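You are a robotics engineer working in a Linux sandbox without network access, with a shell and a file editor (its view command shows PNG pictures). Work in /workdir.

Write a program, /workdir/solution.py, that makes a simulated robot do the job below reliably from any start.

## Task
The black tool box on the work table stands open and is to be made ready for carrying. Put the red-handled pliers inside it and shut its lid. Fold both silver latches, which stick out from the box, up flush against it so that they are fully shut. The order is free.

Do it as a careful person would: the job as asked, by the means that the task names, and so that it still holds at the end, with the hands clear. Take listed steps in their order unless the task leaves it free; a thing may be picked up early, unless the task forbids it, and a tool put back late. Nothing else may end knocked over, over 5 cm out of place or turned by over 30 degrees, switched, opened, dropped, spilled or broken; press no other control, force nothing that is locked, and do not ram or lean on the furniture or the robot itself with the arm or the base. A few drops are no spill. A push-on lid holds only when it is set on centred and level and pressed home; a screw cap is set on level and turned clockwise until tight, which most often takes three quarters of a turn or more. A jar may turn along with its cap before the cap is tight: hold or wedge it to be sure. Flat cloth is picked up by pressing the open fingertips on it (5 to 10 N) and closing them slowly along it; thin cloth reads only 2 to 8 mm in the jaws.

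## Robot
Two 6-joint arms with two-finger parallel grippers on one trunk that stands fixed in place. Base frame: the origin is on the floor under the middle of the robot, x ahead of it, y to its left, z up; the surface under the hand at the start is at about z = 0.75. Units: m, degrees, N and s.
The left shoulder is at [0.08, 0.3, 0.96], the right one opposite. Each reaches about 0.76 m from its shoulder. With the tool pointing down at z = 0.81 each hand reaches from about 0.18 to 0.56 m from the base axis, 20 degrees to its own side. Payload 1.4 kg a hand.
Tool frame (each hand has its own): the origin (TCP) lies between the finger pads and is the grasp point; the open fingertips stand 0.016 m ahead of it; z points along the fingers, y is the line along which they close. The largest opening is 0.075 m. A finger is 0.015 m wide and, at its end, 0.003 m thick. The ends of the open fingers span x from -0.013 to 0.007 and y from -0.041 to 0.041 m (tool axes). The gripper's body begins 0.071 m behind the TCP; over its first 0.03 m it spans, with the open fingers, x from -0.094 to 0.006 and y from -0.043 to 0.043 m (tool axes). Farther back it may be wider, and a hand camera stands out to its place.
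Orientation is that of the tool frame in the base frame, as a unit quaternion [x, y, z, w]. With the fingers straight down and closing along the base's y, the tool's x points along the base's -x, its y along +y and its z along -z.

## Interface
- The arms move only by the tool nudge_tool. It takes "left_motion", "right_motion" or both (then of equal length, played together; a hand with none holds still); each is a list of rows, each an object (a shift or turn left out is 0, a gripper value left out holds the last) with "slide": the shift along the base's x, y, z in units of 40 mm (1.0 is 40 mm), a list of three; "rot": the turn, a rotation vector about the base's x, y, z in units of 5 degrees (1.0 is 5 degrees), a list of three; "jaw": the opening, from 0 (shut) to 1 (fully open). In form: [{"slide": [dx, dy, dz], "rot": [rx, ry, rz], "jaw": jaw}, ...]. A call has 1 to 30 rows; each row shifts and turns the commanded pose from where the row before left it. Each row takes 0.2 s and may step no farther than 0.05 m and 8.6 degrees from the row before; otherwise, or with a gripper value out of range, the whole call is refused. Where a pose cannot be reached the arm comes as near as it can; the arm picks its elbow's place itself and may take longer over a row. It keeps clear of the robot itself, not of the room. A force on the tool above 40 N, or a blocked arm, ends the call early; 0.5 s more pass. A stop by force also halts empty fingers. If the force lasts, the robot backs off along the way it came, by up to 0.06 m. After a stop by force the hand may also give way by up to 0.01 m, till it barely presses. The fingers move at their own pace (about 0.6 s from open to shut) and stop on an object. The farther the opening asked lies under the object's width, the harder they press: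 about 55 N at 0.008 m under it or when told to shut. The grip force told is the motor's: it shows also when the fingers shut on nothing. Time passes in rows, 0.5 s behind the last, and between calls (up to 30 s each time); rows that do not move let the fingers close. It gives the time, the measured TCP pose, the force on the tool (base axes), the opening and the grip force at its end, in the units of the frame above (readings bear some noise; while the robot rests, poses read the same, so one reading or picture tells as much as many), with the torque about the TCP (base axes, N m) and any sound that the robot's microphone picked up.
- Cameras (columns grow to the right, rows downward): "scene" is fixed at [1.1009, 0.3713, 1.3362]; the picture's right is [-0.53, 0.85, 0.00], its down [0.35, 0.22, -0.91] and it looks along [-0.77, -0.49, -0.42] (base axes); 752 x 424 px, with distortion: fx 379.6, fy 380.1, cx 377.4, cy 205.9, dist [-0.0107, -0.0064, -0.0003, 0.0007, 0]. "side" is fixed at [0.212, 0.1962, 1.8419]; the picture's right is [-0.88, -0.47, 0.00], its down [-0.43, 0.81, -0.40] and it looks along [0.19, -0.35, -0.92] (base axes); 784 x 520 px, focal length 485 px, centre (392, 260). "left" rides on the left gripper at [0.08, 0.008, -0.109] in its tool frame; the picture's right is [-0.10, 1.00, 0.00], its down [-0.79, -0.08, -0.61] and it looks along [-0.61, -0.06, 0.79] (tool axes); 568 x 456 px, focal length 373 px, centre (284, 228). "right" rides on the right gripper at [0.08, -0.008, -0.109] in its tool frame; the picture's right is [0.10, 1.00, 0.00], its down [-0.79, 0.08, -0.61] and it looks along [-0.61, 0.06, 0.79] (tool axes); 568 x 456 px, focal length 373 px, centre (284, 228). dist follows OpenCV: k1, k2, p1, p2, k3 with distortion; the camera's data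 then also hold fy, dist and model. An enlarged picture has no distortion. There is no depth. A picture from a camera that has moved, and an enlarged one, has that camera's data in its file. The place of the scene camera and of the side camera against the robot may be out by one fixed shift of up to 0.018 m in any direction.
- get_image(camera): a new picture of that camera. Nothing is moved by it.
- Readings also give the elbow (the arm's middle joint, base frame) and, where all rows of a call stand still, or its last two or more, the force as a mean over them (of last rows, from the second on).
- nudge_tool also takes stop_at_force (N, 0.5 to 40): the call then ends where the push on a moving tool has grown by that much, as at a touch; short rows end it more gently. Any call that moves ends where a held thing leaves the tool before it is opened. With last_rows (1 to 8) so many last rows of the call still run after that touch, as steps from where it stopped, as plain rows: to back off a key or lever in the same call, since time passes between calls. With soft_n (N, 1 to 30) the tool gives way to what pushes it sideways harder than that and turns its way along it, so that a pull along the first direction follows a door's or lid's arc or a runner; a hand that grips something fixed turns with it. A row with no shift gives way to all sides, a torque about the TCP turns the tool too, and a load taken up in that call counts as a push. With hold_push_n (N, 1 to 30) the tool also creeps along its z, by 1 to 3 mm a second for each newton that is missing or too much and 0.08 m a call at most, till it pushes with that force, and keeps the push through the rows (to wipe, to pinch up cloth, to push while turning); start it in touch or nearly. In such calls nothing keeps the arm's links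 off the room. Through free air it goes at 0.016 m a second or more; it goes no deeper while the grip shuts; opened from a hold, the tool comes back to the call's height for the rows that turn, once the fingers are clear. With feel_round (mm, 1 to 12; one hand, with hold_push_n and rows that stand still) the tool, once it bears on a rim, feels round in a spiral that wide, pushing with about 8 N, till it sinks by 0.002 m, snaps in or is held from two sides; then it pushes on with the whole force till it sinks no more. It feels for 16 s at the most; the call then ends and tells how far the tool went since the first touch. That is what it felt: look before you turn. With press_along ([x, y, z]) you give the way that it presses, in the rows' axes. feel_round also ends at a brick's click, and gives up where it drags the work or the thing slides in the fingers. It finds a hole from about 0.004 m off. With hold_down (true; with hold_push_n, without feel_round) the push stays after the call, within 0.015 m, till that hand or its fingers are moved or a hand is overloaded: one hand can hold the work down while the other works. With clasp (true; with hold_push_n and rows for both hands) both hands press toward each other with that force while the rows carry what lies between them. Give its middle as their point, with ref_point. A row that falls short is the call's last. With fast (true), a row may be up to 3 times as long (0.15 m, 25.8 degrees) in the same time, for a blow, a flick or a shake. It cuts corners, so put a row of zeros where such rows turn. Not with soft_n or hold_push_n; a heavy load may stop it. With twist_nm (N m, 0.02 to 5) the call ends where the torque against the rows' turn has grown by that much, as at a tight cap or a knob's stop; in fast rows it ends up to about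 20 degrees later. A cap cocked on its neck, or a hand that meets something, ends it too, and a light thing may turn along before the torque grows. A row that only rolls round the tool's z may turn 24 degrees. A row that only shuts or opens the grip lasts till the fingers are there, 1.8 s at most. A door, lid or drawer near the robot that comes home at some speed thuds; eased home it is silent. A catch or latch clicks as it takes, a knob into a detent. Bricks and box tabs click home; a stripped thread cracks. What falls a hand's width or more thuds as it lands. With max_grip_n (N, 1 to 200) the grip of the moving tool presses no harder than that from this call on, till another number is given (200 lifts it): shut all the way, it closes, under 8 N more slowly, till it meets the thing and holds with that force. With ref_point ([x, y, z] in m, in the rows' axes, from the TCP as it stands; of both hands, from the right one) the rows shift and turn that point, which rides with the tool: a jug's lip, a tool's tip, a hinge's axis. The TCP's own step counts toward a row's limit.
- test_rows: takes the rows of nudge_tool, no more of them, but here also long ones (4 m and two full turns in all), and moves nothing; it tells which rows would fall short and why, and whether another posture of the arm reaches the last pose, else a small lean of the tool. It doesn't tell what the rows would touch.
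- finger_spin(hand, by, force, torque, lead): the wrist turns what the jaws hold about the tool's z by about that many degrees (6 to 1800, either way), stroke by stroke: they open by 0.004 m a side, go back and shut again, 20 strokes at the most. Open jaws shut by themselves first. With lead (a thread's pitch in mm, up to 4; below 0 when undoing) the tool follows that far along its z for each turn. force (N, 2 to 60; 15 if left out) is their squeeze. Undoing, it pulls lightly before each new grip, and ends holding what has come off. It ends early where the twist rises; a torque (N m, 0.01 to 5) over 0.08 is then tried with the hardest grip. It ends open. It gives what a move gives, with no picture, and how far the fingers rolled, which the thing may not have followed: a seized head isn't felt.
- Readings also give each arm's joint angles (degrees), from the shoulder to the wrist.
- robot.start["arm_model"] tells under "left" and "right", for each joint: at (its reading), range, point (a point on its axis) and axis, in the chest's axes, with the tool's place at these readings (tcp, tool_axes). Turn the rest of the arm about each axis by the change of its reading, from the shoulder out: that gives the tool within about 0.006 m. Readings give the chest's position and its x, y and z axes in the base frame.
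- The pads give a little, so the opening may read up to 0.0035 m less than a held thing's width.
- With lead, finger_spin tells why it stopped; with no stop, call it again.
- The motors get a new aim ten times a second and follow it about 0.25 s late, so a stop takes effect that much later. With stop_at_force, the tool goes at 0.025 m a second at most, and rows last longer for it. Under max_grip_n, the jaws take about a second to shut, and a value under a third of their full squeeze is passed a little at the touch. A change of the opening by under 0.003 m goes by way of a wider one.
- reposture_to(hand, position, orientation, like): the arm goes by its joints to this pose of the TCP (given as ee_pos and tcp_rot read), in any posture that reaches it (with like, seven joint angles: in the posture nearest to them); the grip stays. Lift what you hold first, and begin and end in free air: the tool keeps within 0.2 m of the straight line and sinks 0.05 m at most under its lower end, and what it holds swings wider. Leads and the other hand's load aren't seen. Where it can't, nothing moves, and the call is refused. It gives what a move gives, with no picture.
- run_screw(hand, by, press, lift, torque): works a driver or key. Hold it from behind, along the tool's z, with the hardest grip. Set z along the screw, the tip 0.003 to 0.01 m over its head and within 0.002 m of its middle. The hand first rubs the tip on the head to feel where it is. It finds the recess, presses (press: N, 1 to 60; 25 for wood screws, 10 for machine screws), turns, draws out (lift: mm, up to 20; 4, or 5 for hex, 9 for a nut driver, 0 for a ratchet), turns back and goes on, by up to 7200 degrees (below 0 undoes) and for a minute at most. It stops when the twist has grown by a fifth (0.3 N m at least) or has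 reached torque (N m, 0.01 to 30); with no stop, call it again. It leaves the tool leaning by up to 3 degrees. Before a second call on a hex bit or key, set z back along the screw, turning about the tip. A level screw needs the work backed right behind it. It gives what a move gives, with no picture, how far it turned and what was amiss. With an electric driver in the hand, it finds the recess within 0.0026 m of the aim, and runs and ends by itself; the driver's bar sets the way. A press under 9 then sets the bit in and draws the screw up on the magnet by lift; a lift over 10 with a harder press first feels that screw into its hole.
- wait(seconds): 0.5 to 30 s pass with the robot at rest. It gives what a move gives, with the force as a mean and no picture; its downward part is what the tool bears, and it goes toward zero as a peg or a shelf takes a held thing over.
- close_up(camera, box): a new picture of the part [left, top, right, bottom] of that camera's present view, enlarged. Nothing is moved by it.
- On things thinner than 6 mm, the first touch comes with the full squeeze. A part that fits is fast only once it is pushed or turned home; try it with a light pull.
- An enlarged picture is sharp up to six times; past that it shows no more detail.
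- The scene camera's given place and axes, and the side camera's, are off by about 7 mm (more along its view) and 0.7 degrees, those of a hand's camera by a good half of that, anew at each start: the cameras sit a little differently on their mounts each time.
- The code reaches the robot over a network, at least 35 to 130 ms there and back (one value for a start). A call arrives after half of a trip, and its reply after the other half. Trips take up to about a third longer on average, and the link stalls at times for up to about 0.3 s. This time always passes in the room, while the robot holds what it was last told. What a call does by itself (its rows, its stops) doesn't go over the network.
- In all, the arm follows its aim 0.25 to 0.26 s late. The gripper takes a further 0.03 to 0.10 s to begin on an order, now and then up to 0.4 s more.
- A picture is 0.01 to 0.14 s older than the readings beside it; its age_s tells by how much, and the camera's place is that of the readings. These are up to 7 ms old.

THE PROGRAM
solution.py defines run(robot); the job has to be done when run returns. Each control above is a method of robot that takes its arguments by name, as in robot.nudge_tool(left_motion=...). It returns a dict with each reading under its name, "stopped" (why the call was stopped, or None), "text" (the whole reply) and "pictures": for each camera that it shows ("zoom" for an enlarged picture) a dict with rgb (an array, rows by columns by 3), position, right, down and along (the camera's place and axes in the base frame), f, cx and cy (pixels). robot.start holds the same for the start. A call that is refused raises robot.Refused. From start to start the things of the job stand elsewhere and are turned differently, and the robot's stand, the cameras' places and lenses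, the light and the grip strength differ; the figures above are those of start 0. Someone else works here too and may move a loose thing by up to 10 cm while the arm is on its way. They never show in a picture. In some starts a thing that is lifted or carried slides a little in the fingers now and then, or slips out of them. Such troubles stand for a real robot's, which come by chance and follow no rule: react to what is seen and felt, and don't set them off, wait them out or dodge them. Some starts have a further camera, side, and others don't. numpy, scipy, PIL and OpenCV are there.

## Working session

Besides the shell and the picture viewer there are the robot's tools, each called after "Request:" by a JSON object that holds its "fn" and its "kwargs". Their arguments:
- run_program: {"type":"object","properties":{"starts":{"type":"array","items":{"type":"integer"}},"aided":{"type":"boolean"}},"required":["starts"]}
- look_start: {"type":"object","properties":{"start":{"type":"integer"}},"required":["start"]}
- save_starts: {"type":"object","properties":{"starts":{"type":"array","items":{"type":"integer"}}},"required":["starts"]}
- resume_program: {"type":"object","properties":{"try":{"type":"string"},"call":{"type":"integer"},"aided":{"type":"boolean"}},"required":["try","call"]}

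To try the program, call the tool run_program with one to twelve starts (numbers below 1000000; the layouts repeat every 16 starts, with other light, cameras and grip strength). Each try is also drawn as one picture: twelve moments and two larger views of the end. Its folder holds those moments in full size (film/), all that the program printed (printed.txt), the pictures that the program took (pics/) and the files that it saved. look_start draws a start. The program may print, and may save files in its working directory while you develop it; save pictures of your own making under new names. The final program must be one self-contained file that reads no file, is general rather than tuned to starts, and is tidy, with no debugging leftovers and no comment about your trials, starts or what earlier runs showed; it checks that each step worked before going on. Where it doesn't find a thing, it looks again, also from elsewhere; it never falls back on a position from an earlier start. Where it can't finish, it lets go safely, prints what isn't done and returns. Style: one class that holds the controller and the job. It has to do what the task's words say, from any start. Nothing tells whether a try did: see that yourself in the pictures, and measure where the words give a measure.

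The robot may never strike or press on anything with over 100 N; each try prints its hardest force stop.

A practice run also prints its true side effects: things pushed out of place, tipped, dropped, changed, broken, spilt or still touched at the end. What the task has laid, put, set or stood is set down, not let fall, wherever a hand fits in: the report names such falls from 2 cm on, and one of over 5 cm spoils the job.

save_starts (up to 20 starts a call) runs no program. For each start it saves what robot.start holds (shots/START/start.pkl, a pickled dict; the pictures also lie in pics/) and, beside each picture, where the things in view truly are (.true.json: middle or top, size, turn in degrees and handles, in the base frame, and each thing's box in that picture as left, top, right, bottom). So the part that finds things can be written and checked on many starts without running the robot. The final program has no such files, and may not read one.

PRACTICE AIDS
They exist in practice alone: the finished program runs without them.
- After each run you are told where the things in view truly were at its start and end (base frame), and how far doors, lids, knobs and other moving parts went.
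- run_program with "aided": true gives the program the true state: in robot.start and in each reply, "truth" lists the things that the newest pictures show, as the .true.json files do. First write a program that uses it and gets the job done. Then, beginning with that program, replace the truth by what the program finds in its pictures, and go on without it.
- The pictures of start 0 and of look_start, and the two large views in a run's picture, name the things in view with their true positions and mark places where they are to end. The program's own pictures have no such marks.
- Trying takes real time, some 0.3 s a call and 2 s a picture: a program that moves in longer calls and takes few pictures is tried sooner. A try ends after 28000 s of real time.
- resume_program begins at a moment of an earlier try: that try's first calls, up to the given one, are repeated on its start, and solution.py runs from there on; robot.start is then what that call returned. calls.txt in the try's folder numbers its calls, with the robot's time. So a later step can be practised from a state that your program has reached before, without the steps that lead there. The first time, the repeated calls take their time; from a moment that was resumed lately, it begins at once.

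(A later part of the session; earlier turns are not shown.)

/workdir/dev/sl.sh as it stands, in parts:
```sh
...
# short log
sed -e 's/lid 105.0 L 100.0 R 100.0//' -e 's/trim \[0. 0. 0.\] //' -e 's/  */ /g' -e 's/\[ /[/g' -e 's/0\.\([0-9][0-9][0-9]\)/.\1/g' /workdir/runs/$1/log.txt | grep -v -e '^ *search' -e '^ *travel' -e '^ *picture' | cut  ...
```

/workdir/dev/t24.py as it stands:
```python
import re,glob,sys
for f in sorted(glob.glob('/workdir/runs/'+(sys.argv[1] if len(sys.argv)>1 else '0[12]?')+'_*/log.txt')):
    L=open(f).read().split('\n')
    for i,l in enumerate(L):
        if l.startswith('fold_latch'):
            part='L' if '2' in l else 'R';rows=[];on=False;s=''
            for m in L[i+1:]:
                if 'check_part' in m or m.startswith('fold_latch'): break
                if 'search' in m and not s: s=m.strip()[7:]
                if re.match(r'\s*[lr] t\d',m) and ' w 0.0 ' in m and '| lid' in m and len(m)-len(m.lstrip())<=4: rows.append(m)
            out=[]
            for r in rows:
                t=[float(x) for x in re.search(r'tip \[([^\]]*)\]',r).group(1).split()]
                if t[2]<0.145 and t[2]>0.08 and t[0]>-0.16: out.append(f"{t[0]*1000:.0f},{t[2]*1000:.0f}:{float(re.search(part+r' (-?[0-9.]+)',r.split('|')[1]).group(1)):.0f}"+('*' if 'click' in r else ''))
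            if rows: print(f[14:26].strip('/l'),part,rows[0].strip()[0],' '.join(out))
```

```bash
cd /workdir && grep -n "" runs/027_start226/log.txt | sed -e 's/  */ /g' -e 's/lid 105.0 L 100.0 R 100.0//' | grep -e observe -e '!!' -e spot -e '^[0-9]*:[a-z_]* \[' -e set_down -e lower_lid -e 'angle' -e 'picture.*\(left\|right\)' | uniq | cut -c1-170 | sed -n 1,110p; python dev/t24.py 027 | grep 226
```

```text
2:travel ['left']
5:travel ['right']
7:find_box []
10: observe side True q 0.86 n [1740. 1836. 70. 71.] ang [ 0. 105. 89.3 100. ] box [0.629 0.06 0.759] [ 1.7 -0.3 -45.2] 
11: observe scene False q 0.84 n [1864. 1989. 79. 76.] ang [ 0. 105. 90.5 91.7] box [0.625 0.062 0.761] [ 1.6 -0.1 -45.1] 
12:stow_pliers []
15: spot side score 0.92 shown 1.00 at [ 0.343 -0.154 0.76 ] -129.7 spread 0 raised 0.000
19: picture #3 right
20: observe right False None box [0.625 0.062 0.761] [ 1.6 -0.1 -45.1] [0. 0. 0. 0. 0. 0.]
21: spot right score 0.93 shown 1.00 at [ 0.373 -0.148 0.76 ] -131.4 spread 2 raised 0.000
38: picture #4 right
39: observe right False q 0.74 n [1404. 670. 43. 82.] ang [ 0. 105. 90.7 95.6] box [0.622 0.068 0.753] [ 2. -0.1 -50.3] [0. 0.8 1.8 5.5 1.2 3.7]
43: picture #5 right
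44: observe right False None box [0.622 0.068 0.753] [ 2. -0.1 -50.3] [0. 0.8 1.8 5.5 1.2 3.7]
45: spot right score 0.94 shown 1.00 at [ 0.317 -0.152 0.751] -135.3 spread 0 raised 0.000
56: picture #6 right
57: spot right score 0.92 shown 0.91 at [ 0.315 -0.131 0.751] -136.1 spread 1 raised 0.000
70: picture #7 right
71: spot right score 0.77 shown 0.96 at [ 0.301 -0.146 0.762] -135.8 spread 0 raised 0.011
72: spot right score 0.85 shown 1.00 at [ 0.315 -0.131 0.751] -135.9 spread 1 raised 0.000
74: !! something lies too close beside the pliers
75: !! something lies too close beside the pliers
76: !! something lies too close beside the pliers
77: !! something lies too close beside the pliers
78:draw_back []
86:find_box []
89: angle lid 90.0 [931, 934, 927, 968, 931, 874, 783, 621, 527, 476, 427, 376, 250, 112, -2, -67, -150, -199, -217, -180, -186, -240, -241, -179, -79, -7, 46, 125, 246, 
90: observe side False q 0.78 n [1739. 1540. 69. 71.] ang [ 0. 90.4 93.1 100. ] box [0.616 0.075 0.751] [ 2. 0.2 -45.4] 
91: observe scene False q 0.82 n [1871. 1824. 79. 75.] ang [ 0. 90.1 95.2 95.5] box [0.616 0.075 0.752] [ 2. 0.2 -45.3] 
92:stow_pliers []
97: picture #10 right
98: observe right False None box [0.616 0.075 0.752] [ 2. 0.2 -45.3] [-0.3 1.3 1.5 5.9 -0.3 1.5]
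99: spot right score 0.94 shown 1.00 at [ 0.318 -0.143 0.75 ] -129.4 spread 0 raised 0.000
114: picture #11 right
115: observe right False q 0.77 n [1417. 959. 72. 148.] ang [ 0. 101.4 99.3 99.6] box [0.598 0.085 0.749] [ 2. 0.6 -45.4] [-1.3 1.8 1.7 6.2 -3. -1.8]
119: picture #12 right
120: observe right False None box [0.598 0.085 0.749] [ 2. 0.6 -45.4] [-1.3 1.8 1.7 6.2 -3. -1.8]
121: spot right score 0.95 shown 1.00 at [ 0.3 -0.141 0.747] -128.5 spread 0 raised 0.000
136: picture #13 right
137: spot right score 0.96 shown 0.78 at [ 0.3 -0.137 0.747] -128.1 spread 0 raised 0.000
153: picture #14 right
154: spot right score 0.85 shown 0.73 at [ 0.297 -0.139 0.75 ] -128.9 spread 0 raised 0.003
155: spot right score 0.90 shown 0.74 at [ 0.297 -0.139 0.747] -128.7 spread 0 raised 0.000
164:stow_pliers []
169: picture #15 right
170: observe right False q 0.89 n [836. 200. 0. 135.] ang [ 0. 93.3 100. 100. ] box [0.587 0.083 0.752] [ 1.7 0.7 -45.7] [-0. 1.2 1.7 7.4 -2. -0.7]
171: spot right score 0.92 shown 1.00 at [ 0.277 -0.096 0.751] -128.1 spread 1 raised 0.000
180: picture #16 left
181: observe left False q 0.81 n [1471. 690. 57. 144.] ang [ 0. 94.7 100. 100. ] box [0.598 0.074 0.759] [ 1.8 0.5 -46.3] [-0. -1.5 2.9 2.2 -0.7 4.4]
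185: picture #17 left
186: observe left False None box [0.598 0.074 0.759] [ 1.8 0.5 -46.3] [-0. -1.5 2.9 2.2 -0.7 4.4]
187: spot left score 0.93 shown 1.00 at [ 0.297 -0.103 0.758] -128.5 spread 1 raised 0.000
198: picture #18 left
199: spot left score 0.93 shown 0.96 at [ 0.295 -0.102 0.758] -128.6 spread 2 raised 0.000
212: picture #19 left
213: spot left score 0.93 shown 0.92 at [ 0.294 -0.104 0.761] -128.7 spread 2 raised 0.003
214: spot left score 0.91 shown 0.92 at [ 0.294 -0.104 0.758] -128.8 spread 2 raised 0.000
219: set_down ['left']
223: observe side False q 0.79 n [1532. 1540. 70. 44.] ang [ 0. 90.8 87.3 86.6] box [0.598 0.074 0.76 ] [ 1.8 0.5 -46.2] 
224: observe scene False q 0.83 n [1876. 1819. 79. 75.] ang [ 0. 89.7 97. 97.6] box [0.598 0.074 0.76 ] [ 1.9 0.5 -46.2] 
229: picture #22 left
230: observe left False q 0.61 n [728. 280. 0. 148.] ang [ 0. 94.3 100. 99. ] box [0.588 0.095 0.757] [ 1.9 0.7 -46.7] [ 0.5 -2.5 3.2 4.1 0.2 5.1]
252:stow_pliers []
257: picture #23 left
258: observe left False q 0.87 n [1114. 352. 0. 184.] ang [ 0. 86.2 100. 98.3] box [0.592 0.084 0.76 ] [ 1.7 0.8 -45.3] [-0.8 -1.8 4. 2.2 -1.4 2.3]
259: spot left score 0.91 shown 1.00 at [0.542 0.068 0.768] 40.0 spread 1 raised 0.000
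260:shut_lid []
268: picture #24 right
269: observe right False q 0.71 n [1035. 564. 0. 0.] ang [ 0. 89.8 100. 100. ] box [0.586 0.078 0.761] [ 1.4 0.6 -45.4] [-1.3 1.7 0.1 9.3 -2.2 -1.6]
275: lower_lid ['right']
282: angle lid 105.0 [328, 337, 347, 333, 338, 371, 385, 401, 425, 430, 402, 354, 335, 310, 216, 136, 136, 115, 122, 82, 2, 36, 77, 53, 23, 8, 80, 143, 224, 327, 325, 440
283: observe side False q 0.83 n [1759. 1870. 69. 72.] ang [ 0. 105. 99. 98.4] box [0.593 0.06 0.76 ] [ 1.2 0.6 -36.2] 
284: observe scene False q 0.86 n [1859. 1989. 78. 74.] ang [ 0. 105. 94. 94.4] box [0.592 0.058 0.759] [ 1. 0.6 -36.2] 
291: picture #27 right
292: observe right False q 0.82 n [1480. 1178. 127. 48.] ang [ 0. 105. 100. 98.7] box [0.591 0.059 0.761] [ 1. 0.6 -36.4] [-1.3 0.6 -0.1 10.4 -3.1 -1.3]
295: angle lid 105.0 [1278, 1311, 1185, 987, 821, 653, 536, 301, 238, 153, 12, -16, 76, 59, 27, 94, 289, 238, 116, -12, -51, -28, 76, 55, 69, 279, 323, 338, 549, 476, 592
296:shut_lid []
302: picture #30 right
303: observe right False q 0.79 n [ 657. 1232. 0. 0.] ang [ 0. 105. 100. 100.] box [0.593 0.057 0.761] [ 0.9 0.4 -36.3] [-1.7 1. 0.3 10.3 -2.1 -1.5]
309: lower_lid ['right']
316: angle lid 0.0 [1532, 1461, 1175, 861, 623, 454, 306, 166, 82, 36, 9, -15, -49, -84, -105, -75, -39, -68, -181, -328, -288, -220, -237, -285, -384, -236, -156, -72, -
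317: observe side False q 0.69 n [ 212. 1329. 69. 73.] ang [ 0. 0. 99.5 95. ] box [0.591 0.058 0.761] [ 0.9 0.3 -35.9] 
318: observe scene False q 0.66 n [ 0. 1311. 80. 75.] ang [ 0. 0. 89.9 86.8] box [0.591 0.058 0.761] [ 0.9 0.3 -36. ] 
324: picture #33 right
325: observe right False q 0.84 n [726. 841. 77. 117.] ang [ 0. 0. 100. 100.] box [0.593 0.059 0.764] [ 1.2 0.1 -36.2] [-1.4 0.4 -0.4 9.8 -3.6 -1.3]
328: angle lid 0.0 [1960, 1888, 1524, 1123, 747, 489, 316, 170, 72, 19, -5, -73, -137, -176, -219, -290, -223, -196, -279, -434, -441, -374, -353, -356, -413, -342, -194,
329:shut_lid []
330:fold_latch [3]
336: picture #36 right
337: observe right False q 0.77 n [397. 713. 115. 184.] ang [ 0. 0. 100. 100.] box [0.596 0.052 0.766] [ 1.1 -0.1 -37.2] [-1.7 -2.8 0.1 12.3 -3.3 -3.2]
359: picture #37 right
360: observe right False q 0.83 n [982. 697. 116. 40.] ang [ 0. 0. 99.5 2.7] box [0.592 0.05 0.766] [ 1. -0.1 -35.6] [-1.6 -2.2 0.6 12.3 -4. -2.1]
363: angle right latch 45.0 [-19, -20, -22, -23, -22, -17, -12, -13, -7, 3, 6, 11, 19, 20, 22, 23, 26, 27, 30, 26, 24, 14, 19, 25, 25, 11, 3, 0, 1, -15, -17, -19, -20, -3
364:fold_latch [3]
370: picture #40 right
371: observe right False None box [0.592 0.05 0.766] [ 1. -0.1 -35.6] [-1.6 -2.2 0.6 12.3 -4. -2.1]
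375: observe side False q 0.68 n [ 225. 1329. 69. 57.] ang [ 0. 0. 100. 36.1] box [0.59 0.053 0.766] [ 1. -0.1 -35.7] 
376: observe scene False q 0.65 n [ 0. 1313. 79. 60.] ang [ 0. 0. 86.7 38.1] box [0.59 0.053 0.766] [ 1. -0.1 -35.8] 
379: picture #43 right
380: observe right False q 0.75 n [446. 527. 117. 40.] ang [ 0. 0. 100. 46.7] box [0.591 0.045 0.765] [ 1. -0.1 -37.3] [-1.1 -0.9 0.2 11.1 -3. -0.7]
397: picture #44 right
398: observe right False q 0.83 n [750. 960. 89. 67.] ang [ 0. 0. 100. 0.5] box [0.588 0.048 0.765] [ 1. -0.2 -37.4] [-1.7 -0.7 0.2 10.7 -2.7 -0.4]
401: angle right latch 2.5 [39, 39, 23, -6, -16, -16, 1, 16, 26, 23, 15, 1, -19, -18, -19, -32, -41, -44, -44, -44, -45, -46, -48, -48, -47, -48, -48, -48, -48, -49, -50,
402:fold_latch [2]
410: picture #47 left
411: observe left False q 0.68 n [328. 493. 181. 0.] ang [ 0. 0. 97. 0.] box [0.589 0.045 0.762] [ 0.8 -0.6 -35.6] [-1.5 -2.8 3.2 2.5 -1. 2.6]
428: picture #48 left
429: observe left False q 0.87 n [ 900. 1031. 100. 117.] ang [0. 0. 2.4 0. ] box [0.6 0.049 0.763] [ 0.8 -0.7 -37. ] [-1.7 -0.8 -0.3 4.4 -0.2 3. ]
432: angle left latch 2.5 [74, 75, 56, 41, 25, 4, -10, -46, -47, -47, -42, -42, -43, -43, -39, -33, -29, -26, -22, -14, -13, -18, -22, -36, -38, -37, -35, -40, -42, -51, 
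433:draw_back []
027_start226 R r -131,104:61 -125,104:56 -122,106:54 -120,105:53 -118,104:53 -116,102:52 -112,100:50 -111,100:50 -108,98:50
027_start226 R r -131,101:31 -130,102:25 -128,103:17 -125,104:-0*
027_start226 L l -132,109:43 -128,112:35 -124,114:27 -118,118:16 -113,122:0*
```

```bash
cd /workdir && wc -l main.py && sed -n 1,420p main.py
```

```text
1505 main.py
"""Puts the pliers into the tool box, eases its lid shut and folds up both latches.

The box is found by fitting a model of its edges to the pictures. Every fit also tells how far
that camera and its arm are out, so the hands are aimed by where they truly are. Each step picks
the best of many tool paths by reach and clearance, and is checked before the next one begins.
Units are metres and degrees; joint angles and the estimator's state are in radians.
"""
from typing import NamedTuple

import cv2
import numpy as np
from numpy.linalg import inv, norm
from scipy.ndimage import map_coordinates
from scipy.optimize import minimize
from scipy.spatial.transform import Rotation

X, Y, Z = range(3)
SIDES = ("left", "right")

# The box. Its frame lies in the middle of its floor: x toward the hinge, y along it, z up.
DEPTH, LENGTH, WALL = 0.1025, 0.2, 0.003  # half depth, half length, wall
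BOTTOM, RIM, LID_TOP = -0.004, 0.1185, 0.1745
HINGE = (0.108, 0.0, 0.1195)
LATCH_PIVOTS = ((-0.1085, 0.11, 0.091), (-0.1085, -0.11, 0.091))
LATCH_PLATE = ((-0.0115, -0.021, -0.002), (-0.0085, 0.021, 0.052))  # from its pivot, when shut
BODY, LID, LEFT_LATCH, RIGHT_LATCH = range(4)
PART_NAMES = ("body", "lid", "left latch", "right latch")
WIDE_OPEN = (0.0, 105.0, 100.0, 100.0)
HANDOVER = 60.0  # a lid that is out of reach is drawn to this angle by one hand, for the other to take
# The fingertips' track (x, z): down in front of a latch, in under it, up, home, and away again.
LATCH_TRACK = ((-0.2, 0.16), (-0.19, 0.05), (-0.135, 0.05), (-0.135, 0.105), (-0.129, 0.121), (-0.113, 0.121), (-0.18, 0.16))

# The pliers. Their frame lies in the pivot, x toward the jaws; the lines (x, y) are those of the left half.
HANDLE = ((-0.125, 0.0205), (-0.105, 0.021), (-0.087, 0.021), (-0.067, 0.019), (-0.047, 0.0168), (-0.036, 0.015))
STEEL = ((-0.026, 0.0125), (-0.01, 0.007), (0.0, 0.0), (0.016, -0.006), (0.036, -0.004))
PLIERS_BALANCE = -0.052  # where they are carried
PLIERS_MIDDLE = 0.009  # above what they lie on
DANGLING = ((0, 0, -0.045), (0, 0, -0.085))  # from the tool, should they swing down in the fingers
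HELD = 0.05  # the jaws' opening across both handles
PITCHES = (-30, -15, 0, 15, 30)  # of the tool along the pliers

# The robot.
TABLE = 0.75
CLUTTER = 0.09  # the hands travel higher than this above the table
OBSTACLE = (0.05, 0.12, CLUTTER / 2)  # the half size given to a thing that a hand has met there
BUMP = 12.0  # newtons; more than the joints' friction shows on the way down
OPEN, PINCH = 0.075, 0.038  # openings of the jaws
UPPER_ARM, FOREARM, FOREARM_CRANK, WRIST = 0.264, 0.2522, 0.2402, 0.074
TOOL_LENGTH, TOOL_CRANK = 0.1663, 0.044
TRUNK = (((-0.06, -0.44, 0.8), (0.17, 0.44, 0.87)), ((-0.05, -0.04, 0.87), (0.04, 0.04, 1.6)))
DOWN = np.diag([-1.0, 1.0, -1.0, 1.0])
FINGERTIP = np.array([(1, 0, 0, 0.003), (0, 1, 0, 0), (0, 0, 1, -0.016), (0, 0, 0, 1)])  # the tool, from its tips
# Balls (x, y, z, radius) in the tool's frame; a finger's y counts from its pad outward.
FINGER_BALLS = np.array([
    (-0.005, 0.001, 0.010, 0.007), (-0.007, 0.003, -0.004, 0.011), (-0.005, 0.006, -0.022, 0.012),
    (-0.025, 0.005, -0.022, 0.011), (-0.008, 0.012, -0.044, 0.016), (-0.035, 0.012, -0.044, 0.016),
    (-0.060, 0.012, -0.050, 0.014), (-0.082, 0.012, -0.060, 0.013), (-0.008, 0.017, -0.065, 0.016),
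    (-0.045, 0.017, -0.065, 0.016)])
HAND_BALLS = np.array(
    [(x, y, -0.075, 0.017) for x in (-0.008, -0.044, -0.08) for y in (-0.034, -0.011, 0.011, 0.034)]
    + [(-0.044, 0, z, 0.033) for z in (-0.1, -0.135, -0.17)] + [(-0.08, 0, -0.095, 0.02)]
    + [(x, 0, -0.12, 0.012) for x in (0.0, 0.025, 0.05)] + [(0.086, 0, -0.117, 0.025)])


def other(side):
    return "left" if side == "right" else "right"


def turn(axis, degrees):
    """Turns about a frame's own axis, as 4 x 4 matrices."""
    angle = np.radians(degrees)
    pose = np.zeros(np.shape(angle) + (4, 4)) + np.eye(4)
    i, j = (axis + 1) % 3, (axis + 2) % 3
    pose[..., i, i] = pose[..., j, j] = np.cos(angle)
    pose[..., j, i], pose[..., i, j] = np.sin(angle), -np.sin(angle)
    return pose


def shift(x=0.0, y=0.0, z=0.0):
    """Shifts, as 4 x 4 matrices."""
    offset = np.stack(np.broadcast_arrays(x, y, z), -1)
    pose = np.zeros(offset.shape[:-1] + (4, 4)) + np.eye(4)
    pose[..., :3, 3] = offset
    return pose


def to_pose(vector):
    """The pose for a shift and a rotation vector."""
    vector = np.asarray(vector, float)
    pose = shift(vector[..., 0], vector[..., 1], vector[..., 2])
    pose[..., :3, :3] = Rotation.from_rotvec(vector[..., 3:]).as_matrix()
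    return pose


def to_vector(pose):
    """The shift and the rotation vector of a pose."""
    return np.r_[pose[:3, 3], Rotation.from_matrix(pose[:3, :3]).as_rotvec()]


def place(pose, points):
    """Points (n, 3) of a frame in the frame that holds it."""
    return np.asarray(points) @ np.swapaxes(pose[..., :3, :3], -1, -2) + pose[..., None, :3, 3]


def grid(*values):
    """All combinations of the values, each as a column."""
    return [axis.reshape(-1, 1) for axis in np.meshgrid(*(np.asarray(v, float) for v in values))]


def distances(points, frame, half):
    """From points to a cuboid; below zero inside it."""
    beyond = abs((points - frame[:3, 3]) @ frame[:3, :3]) - half
    return norm(np.maximum(beyond, 0), axis=-1) + np.minimum(beyond.max(-1), 0)


def leaning(heading, tilt, lean=0.0):
    """The tool with its fingers down, tilted forward by tilt and sideways by lean."""
    return turn(Z, heading) @ turn(X, lean) @ turn(Y, -np.asarray(tilt)) @ DOWN


def best_of(plans):
    """The plan with the highest merit, or None."""
    return max(filter(None, plans), key=lambda plan: plan[0], default=None)


class Pliers(NamedTuple):
    """Where the pliers are and how far they are spread; how well they matched, and how much of them showed."""

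    pose: np.ndarray
    spread: float = 0.0
    score: float = 0.0
    shown: float = 0.0

    def points(self, half=HANDLE + STEEL):
        """Points (x, y) of the left half and their twins on the right, in the frame that holds the pliers."""
        left = np.c_[half, np.zeros(len(half))] @ turn(Z, self.spread / 2)[:3, :3]
        return place(self.pose, np.vstack([left, left * (1, -1, 1)]))

    def width(self, along):
        """Across both halves, at that place along them."""
        x, y = np.transpose(HANDLE + STEEL)
        return 2 * (np.interp(along, x, abs(y)) + abs(along) * np.tan(np.radians(self.spread / 2))) + 0.012

    def moved(self, change):
        return self._replace(pose=change @ self.pose)

    @property
    def middle(self):
        return place(self.pose, [(PLIERS_BALANCE, 0, 0)])[0]

    @property
    def likely(self):
        return self.score > 0.56 and self.shown > 0.2

    @property
    def sure(self):
        return self.score > 0.68 and self.shown > 0.85


class ToolBoxPacker:
    """The controller and the job. A step that cannot go on raises RuntimeError."""

    ROWS = {"box": 0, "left arm": 1, "right arm": 2, "left": 3, "right": 4, "scene": 5, "side": 6}

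    def __init__(self, robot):
        self.robot = robot
        self.reading = start = robot.start
        self.rng = np.random.default_rng(0)
        self.fixed_cameras = [name for name in ("side", "scene") if name in start["pictures"]]
        self.shoulder, self.joint_sign, self.joint_range = {}, {}, {}
        for side in SIDES:
            model = start["arm_model"][side]
            points, axes = np.array(model["point"]) + start["chest position"], np.array(model["axis"])
            self.shoulder[side] = np.r_[points[0, :2], points[1, 2]]
            self.joint_sign[side] = np.sign([axes[0, Z], 1, 1, 1, -axes[5, X], -axes[6, Z]])
            self.joint_range[side] = np.sort([self.joints_from(side, end) for end in np.transpose(model["range"])], 0)
        self.aim = {side: self.read_pose(side) for side in SIDES}
        self.trim = {side: np.zeros(3) for side in SIDES}
        self.jaw = {side: OPEN for side in SIDES}
        self.adrift = set()  # the hands whose commanded pose is known only roughly since a stop
        self.load = {side: None for side in SIDES}  # the pliers, in the frame of the tool that holds them
        self.pliers = None  # where they were last known to lie
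        self.obstacles = []  # the frames of things met beside them; x points into each
        self.way_up = None  # the path on which they were lifted
        self.drawn = {}  # for a hand that holds the lid, the path on which it has drawn it
        self.ease = {}  # each hand's merit in setting them down, by PITCHES
        self.lenses = {side: dict(start["pictures"][side]) for side in SIDES}
        self.lens_mounts = {side: inv(self.aim[side]) @ self.given_pose(self.lenses[side]) for side in SIDES}

        # The estimator: the box's pose, each arm's joint errors and each camera's mounting error.
        self.state = np.zeros((len(self.ROWS), 6))
        self.state[0, Z] = TABLE + 0.01
        arm = np.radians([1.0, 1.0, 1.5, 2.0, 2.0, 4.0])
        hand_camera = np.r_[0.002, 0.002, 0.003, np.radians([0.4] * 3)]
        fixed_camera = np.r_[0.01, 0.01, 0.013, np.radians([0.6] * 3)]
        box = np.r_[1.0, 1.0, 0.015, np.radians([2.0, 2.0, 180.0])]
        self.covariance = np.diag(np.r_[box, arm, arm, hand_camera, hand_camera, fixed_camera, fixed_camera] ** 2)
        self.last_look = {side: self.read_joints(side) for side in SIDES}
        self.box_found = False
        self.angles = np.array(WIDE_OPEN)
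        self.build_box_model()

    # ------------------------------------------------------------------ kinematics

    def joints_from(self, side, degrees):
        """Heading, shoulder, elbow, wrist pitch, wrist swing and roll from the seven readings."""
        return np.radians(np.delete(degrees, 2) - [0, 0, 0, 0, 90, 0]) * self.joint_sign[side]

    def read_joints(self, side):
        return self.joints_from(side, self.reading[side + "_joint angles"])

    def read_pose(self, side):
        pose = shift(*self.reading[side + "_ee_pos"])
        pose[:3, :3] = Rotation.from_quat(self.reading[side + "_tcp_rot"]).as_matrix()
        return pose

    def joint_errors(self, side):
        return self.state[self.ROWS[side + " arm"]]

    def joints(self, side):
        """The joints' true angles."""
        return self.inverse(side, self.read_pose(side))[0] + self.joint_errors(side)

    def tool(self, side):
        """The tool's true pose."""
        return self.forward(side, self.joints(side))

    def links(self, side, joints):
        """The frames of the upper arm, the forearm, the wrist and the tool; z runs along each."""
        q = np.moveaxis(np.degrees(joints), -1, 0)
        crank = np.degrees(FOREARM_CRANK)
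        upper = shift(*self.shoulder[side]) @ turn(Z, q[0]) @ shift(x=0.02) @ turn(Y, q[1])
        fore = upper @ shift(z=UPPER_ARM) @ turn(Y, q[2] - crank)
        wrist = fore @ shift(z=FOREARM) @ turn(Y, q[3] + crank)
        tool = wrist @ shift(z=WRIST) @ turn(X, q[4]) @ turn(Z, q[5]) @ shift(TOOL_CRANK, 0, TOOL_LENGTH)
        return upper, fore, wrist, tool

    def forward(self, side, joints):
        return self.links(side, joints)[-1]

    def inverse(self, side, pose, least_bend=0.0):
        """The joint angles for tool poses, and the degrees left to the nearest joint limit.

        The arm falls short of poses for which its elbow would bend by less than least_bend degrees.
        """
        x, z = pose[..., :3, X], pose[..., :3, Z]
        centre = pose[..., :3, 3] - TOOL_LENGTH * z - TOOL_CRANK * x - self.shoulder[side]
        heading = np.arctan2(centre[..., Y], centre[..., X])
        cos, sin = np.cos(heading), np.sin(heading)
        swing = np.arcsin(np.clip(z[..., X] * sin - z[..., Y] * cos, -1, 1))
        pitch = (np.arctan2(z[..., X] * cos + z[..., Y] * sin, z[..., Z]) + 0.6) % (2 * np.pi) - 0.6
        out = np.hypot(centre[..., X], centre[..., Y]) - 0.02 - WRIST * np.sin(pitch)
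        up = centre[..., Z] - WRIST * np.cos(pitch)
        straightness = (out**2 + up**2 - UPPER_ARM**2 - FOREARM**2) / (2 * UPPER_ARM * FOREARM)
        bend = np.arccos(np.clip(straightness, -1, np.cos(np.radians(least_bend))))
        shoulder = np.arctan2(out, up) - np.arctan2(FOREARM * np.sin(bend), UPPER_ARM + FOREARM * np.cos(bend))
        elbow = bend + FOREARM_CRANK
        unrolled = np.stack([np.cos(pitch) * cos, np.cos(pitch) * sin, -np.sin(pitch)], -1)
        roll = np.arctan2((x * np.cross(z, unrolled)).sum(-1), (x * unrolled).sum(-1))
        joints = np.stack([heading, shoulder, elbow, pitch - shoulder - elbow, swing, roll], -1)
        return joints, self.joint_room(side, joints)

    def joint_room(self, side, joints):
        """Degrees to the nearest limit, by the true and by the read angles; a straight elbow is one."""
        low, high = self.joint_range[side]
        errors = self.joint_errors(side)
        room = np.minimum(joints - low - np.maximum(errors, 0), high - joints + np.minimum(errors, 0)).min(-1)
        return np.degrees(np.minimum(room, joints[..., 2] - FOREARM_CRANK - np.radians(14)))

    # ------------------------------------------------------------------ the box and the room

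    def build_box_model(self):
        """Sets up the box's solids and points along its edges, each in the frame of the shut box."""
        solids, edges = [], []
        for part, closed, rim in ((BODY, BOTTOM, RIM), (LID, LID_TOP, RIM + 0.001)):
            inner = closed + (-BOTTOM if part == BODY else -WALL)
            name = PART_NAMES[part]
            solids.append((part, "floor" if part == BODY else name, (-DEPTH, -LENGTH, closed), (DEPTH, LENGTH, inner)))
            for s in (-1, 1):
                solids.append((part, name, (s * DEPTH, -LENGTH, closed), (s * (DEPTH - WALL), LENGTH, rim)))
                solids.append((part, "lid side" if part == LID else name,
                               (-DEPTH, s * LENGTH, closed), (DEPTH, s * (LENGTH - WALL), rim)))
            for inset, far in ((0.0, closed), (WALL, inner)):
                corners = np.array([(-1, -1), (-1, 1), (1, 1), (1, -1)]) * (DEPTH - inset, LENGTH - inset)
                for a, b in zip(corners, np.roll(corners, 1, 0)):
                    edges += [(part, (*a, rim), (*b, rim)), (part, (*a, far), (*b, far)), (part, (*a, rim), (*a, far))]
        solids.append((LID, "handle", (-0.008, -0.075, LID_TOP + 0.022), (0.008, 0.075, LID_TOP + 0.038)))
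        for part, pivot in zip((LEFT_LATCH, RIGHT_LATCH), LATCH_PIVOTS):
            low, high = np.add(LATCH_PLATE, pivot)
            solids.append((part, PART_NAMES[part], low, high))
            x = (low[X] + high[X]) / 2
            corners = [(x, low[Y], low[Z]), (x, low[Y], high[Z]), (x, high[Y], high[Z]), (x, high[Y], low[Z])]
            edges += [(part, a, b) for a, b in zip(corners, corners[1:])]
        self.solid_part, self.solid_name, low, high = (np.array(column) for column in zip(*solids))
        self.solid_frame, self.solid_half = shift(*((low + high) / 2).T), abs(high - low) / 2
        starts, steps, parts, numbers = [], [], [], []
        for number, (part, a, b) in enumerate(edges):
            count = int(norm(np.subtract(b, a)) / (0.014 if part <= LID else 0.006))
            starts.append(np.linspace(a, b, 2 * count + 1)[1::2])
            steps += [np.subtract(b, a) / count] * count
            parts += [part] * count
            numbers += [number] * count
        self.edge_point, self.edge_step = np.vstack(starts), np.array(steps)
        self.edge_part, self.edge_number = np.array(parts), np.array(numbers)

    @staticmethod
    def part_pose(part, angle):
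        """Where the lid or a latch stands in the box's frame when it is open by that angle."""
        pivot = np.array(HINGE if part == LID else LATCH_PIVOTS[part - LEFT_LATCH])
        return shift(*pivot) @ turn(Y, angle if part == LID else -np.asarray(angle)) @ shift(*-pivot)

    def part_poses(self, angles):
        return np.array([np.eye(4)] + [self.part_pose(part, angles[part]) for part in range(LID, RIGHT_LATCH + 1)])

    def edges(self, angles):
        """The points on the box's edges and the step from each to the next, in the box's frame."""
        poses = self.part_poses(angles)[self.edge_part]
        points = np.einsum("nij,nj->ni", poses[:, :3, :3], self.edge_point) + poses[:, :3, 3]
        return points, np.einsum("nij,nj->ni", poses[:, :3, :3], self.edge_step)

    @staticmethod
    def box_from(vector):
        x, y, z, roll, pitch, yaw = np.moveaxis(vector, -1, 0)
        return shift(x, y, z) @ turn(Z, np.degrees(yaw)) @ turn(Y, np.degrees(pitch)) @ turn(X, np.degrees(roll))

    @property
    def box(self):
        return self.box_from(self.state[0])

    @property
    def table(self):
        """The table's height: that of the box's lower end."""
        if not self.box_found:
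            return TABLE
        return place(self.box, [(0, -LENGTH, BOTTOM), (0, LENGTH, BOTTOM)])[:, Z].min()

    def solids(self, angles=None, box=None, floor=0.0):
        """The frames, half sizes and names of all that is in the way, with the table raised by floor."""
        low, high = np.transpose(TRUNK + (((-2, -2, 0), (2, 2, self.table + floor)),), (1, 0, 2))
        frames, halves, names = shift(*((low + high) / 2).T), (high - low) / 2, np.array(["trunk", "trunk", "table"])
        for frame in self.obstacles:
            frames, halves, names = np.vstack([frames, [frame]]), np.vstack([halves, OBSTACLE]), np.r_[names, ["obstacle"]]
        if box is None and not self.box_found:
            return frames, halves, names
        parts = self.part_poses(self.angles if angles is None else angles)[self.solid_part]
        placed = (self.box if box is None else box) @ parts @ self.solid_frame
        return np.vstack([frames, placed]), np.vstack([halves, self.solid_half]), np.r_[names, self.solid_name]

    def balls(self, side, joints, jaw):
        """Balls that cover an arm: those of the fingers, the hand, the forearm and the upper arm."""
        upper, fore, wrist, tool = self.links(side, joints)
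        finger = FINGER_BALLS + (0, jaw / 2, 0, 0)
        groups = (
            (tool, np.vstack([finger, finger * (1, -1, 1, 1)])),
            (tool, HAND_BALLS),
            (wrist, np.array([(0, 0, 0, 0.044), (-0.04, 0, WRIST, 0.04), (-0.068, 0, WRIST, 0.04)])),
            (fore, np.array([(-0.055 * (1 - s), 0, s * FOREARM, 0.038) for s in (0.2, 0.4, 0.6, 0.8)])),
            (upper, np.array([(0, 0, s * UPPER_ARM, 0.045) for s in (-0.15, 0, 0.2, 0.4, 0.6, 0.8, 1)])))
        return [(place(frame, balls[:, :3]), balls[:, 3]) for frame, balls in groups]

    def arm_balls(self, side, parked=False):
        """The centres and radii of all balls of an arm, where it is or where it is parked."""
        joints = self.inverse(side, self.rest_pose(side))[0] if parked else self.joints(side)
        centres, radii = zip(*self.balls(side, joints, self.reading[side + "_grip_width"]))
        return np.vstack(centres), np.concatenate(radii)

    def clearance(self, side, joints, jaw, solids, touch=(), load=None, parked=False):
        """The least distance of the arm from the solids, from itself and from the other arm (as it is, or parked).

        The fingers and the pliers in them (load) may touch the solids named in touch.
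        """
        frames, halves, names = solids
        fingers, hand, wrist, fore, upper = self.balls(side, joints, jaw)
        soft = [fingers]
        if load is not None:
            tool = self.forward(side, joints)
            points = np.concatenate([place(tool, load.points()), tool[..., None, :3, 3] + DANGLING], -2)
            soft.append((points, np.full(points.shape[-2], 0.014)))
        other_arm = self.arm_balls(other(side), parked)
        least = np.full(joints.shape[:-1], np.inf)
        for groups, skipped in ((soft, touch), ([hand, wrist, fore], ())):
            centres = np.concatenate([group[0] for group in groups], -2)
            radii = np.concatenate([group[1] for group in groups])
            for frame, half, name in zip(frames, halves, names):
                if name not in skipped:
                    least = np.minimum(least, (distances(centres, frame, half) - radii).min(-1))
        pairs = [(group, upper) for group in (*soft, hand)] + [(group, other_arm) for group in (*soft, hand, wrist, fore)]
        for (a, radii_a), (b, radii_b) in pairs:
            squares = (a**2).sum(-1)[..., None] + (b**2).sum(-1)[..., None, :] - 2 * a @ np.swapaxes(b, -1, -2)
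            least = np.minimum(least, (np.sqrt(np.maximum(squares, 0)) - radii_a[:, None] - radii_b).min((-1, -2)))
        return least

    # ------------------------------------------------------------------ moving

    def move(self, side, poses, jaw=None, pace=0.03):
        """Takes the tool through true poses in straight lines, pace metres a row at most.

        The elbow is kept bent, since an outstretched arm reads its own friction as a large force.
        """
        self.jaw[side] = self.jaw[side] if jaw is None else jaw
        joints = self.inverse(side, np.reshape(poses, (-1, 4, 4)))[0] - self.joint_errors(side)
        joints = self.inverse(side, shift(*self.trim[side]) @ self.forward(side, joints), least_bend=18)[0]
        rows = []
        for goal in self.forward(side, joints):
            slide = goal[:3, 3] - self.aim[side][:3, 3]
            rotation = np.degrees(to_vector(goal @ inv(self.aim[side]))[3:])
            count = int(max(norm(slide) / pace, norm(rotation) / min(7.0, 400 * pace))) + 1
            rows += [{"slide": (slide / count / 0.04).tolist(), "rot": (rotation / count / 5).tolist(),
                      "jaw": float(self.jaw[side] / OPEN)}] * count
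            self.aim[side] = goal
        for first in range(0, len(rows), 30):
            self.play(side, rows[first:first + 30], final=first + 30 >= len(rows))

    def play(self, side, rows, final=True, **options):
        """Sends one call. If it is stopped, the commanded pose starts anew from about where the tool is.

        An outstretched arm that merely hangs below the end of its move is reported as blocked; that is no mishap.
        """
        try:
            self.reading = self.robot.nudge_tool(**{side + "_motion": rows}, **options)
```

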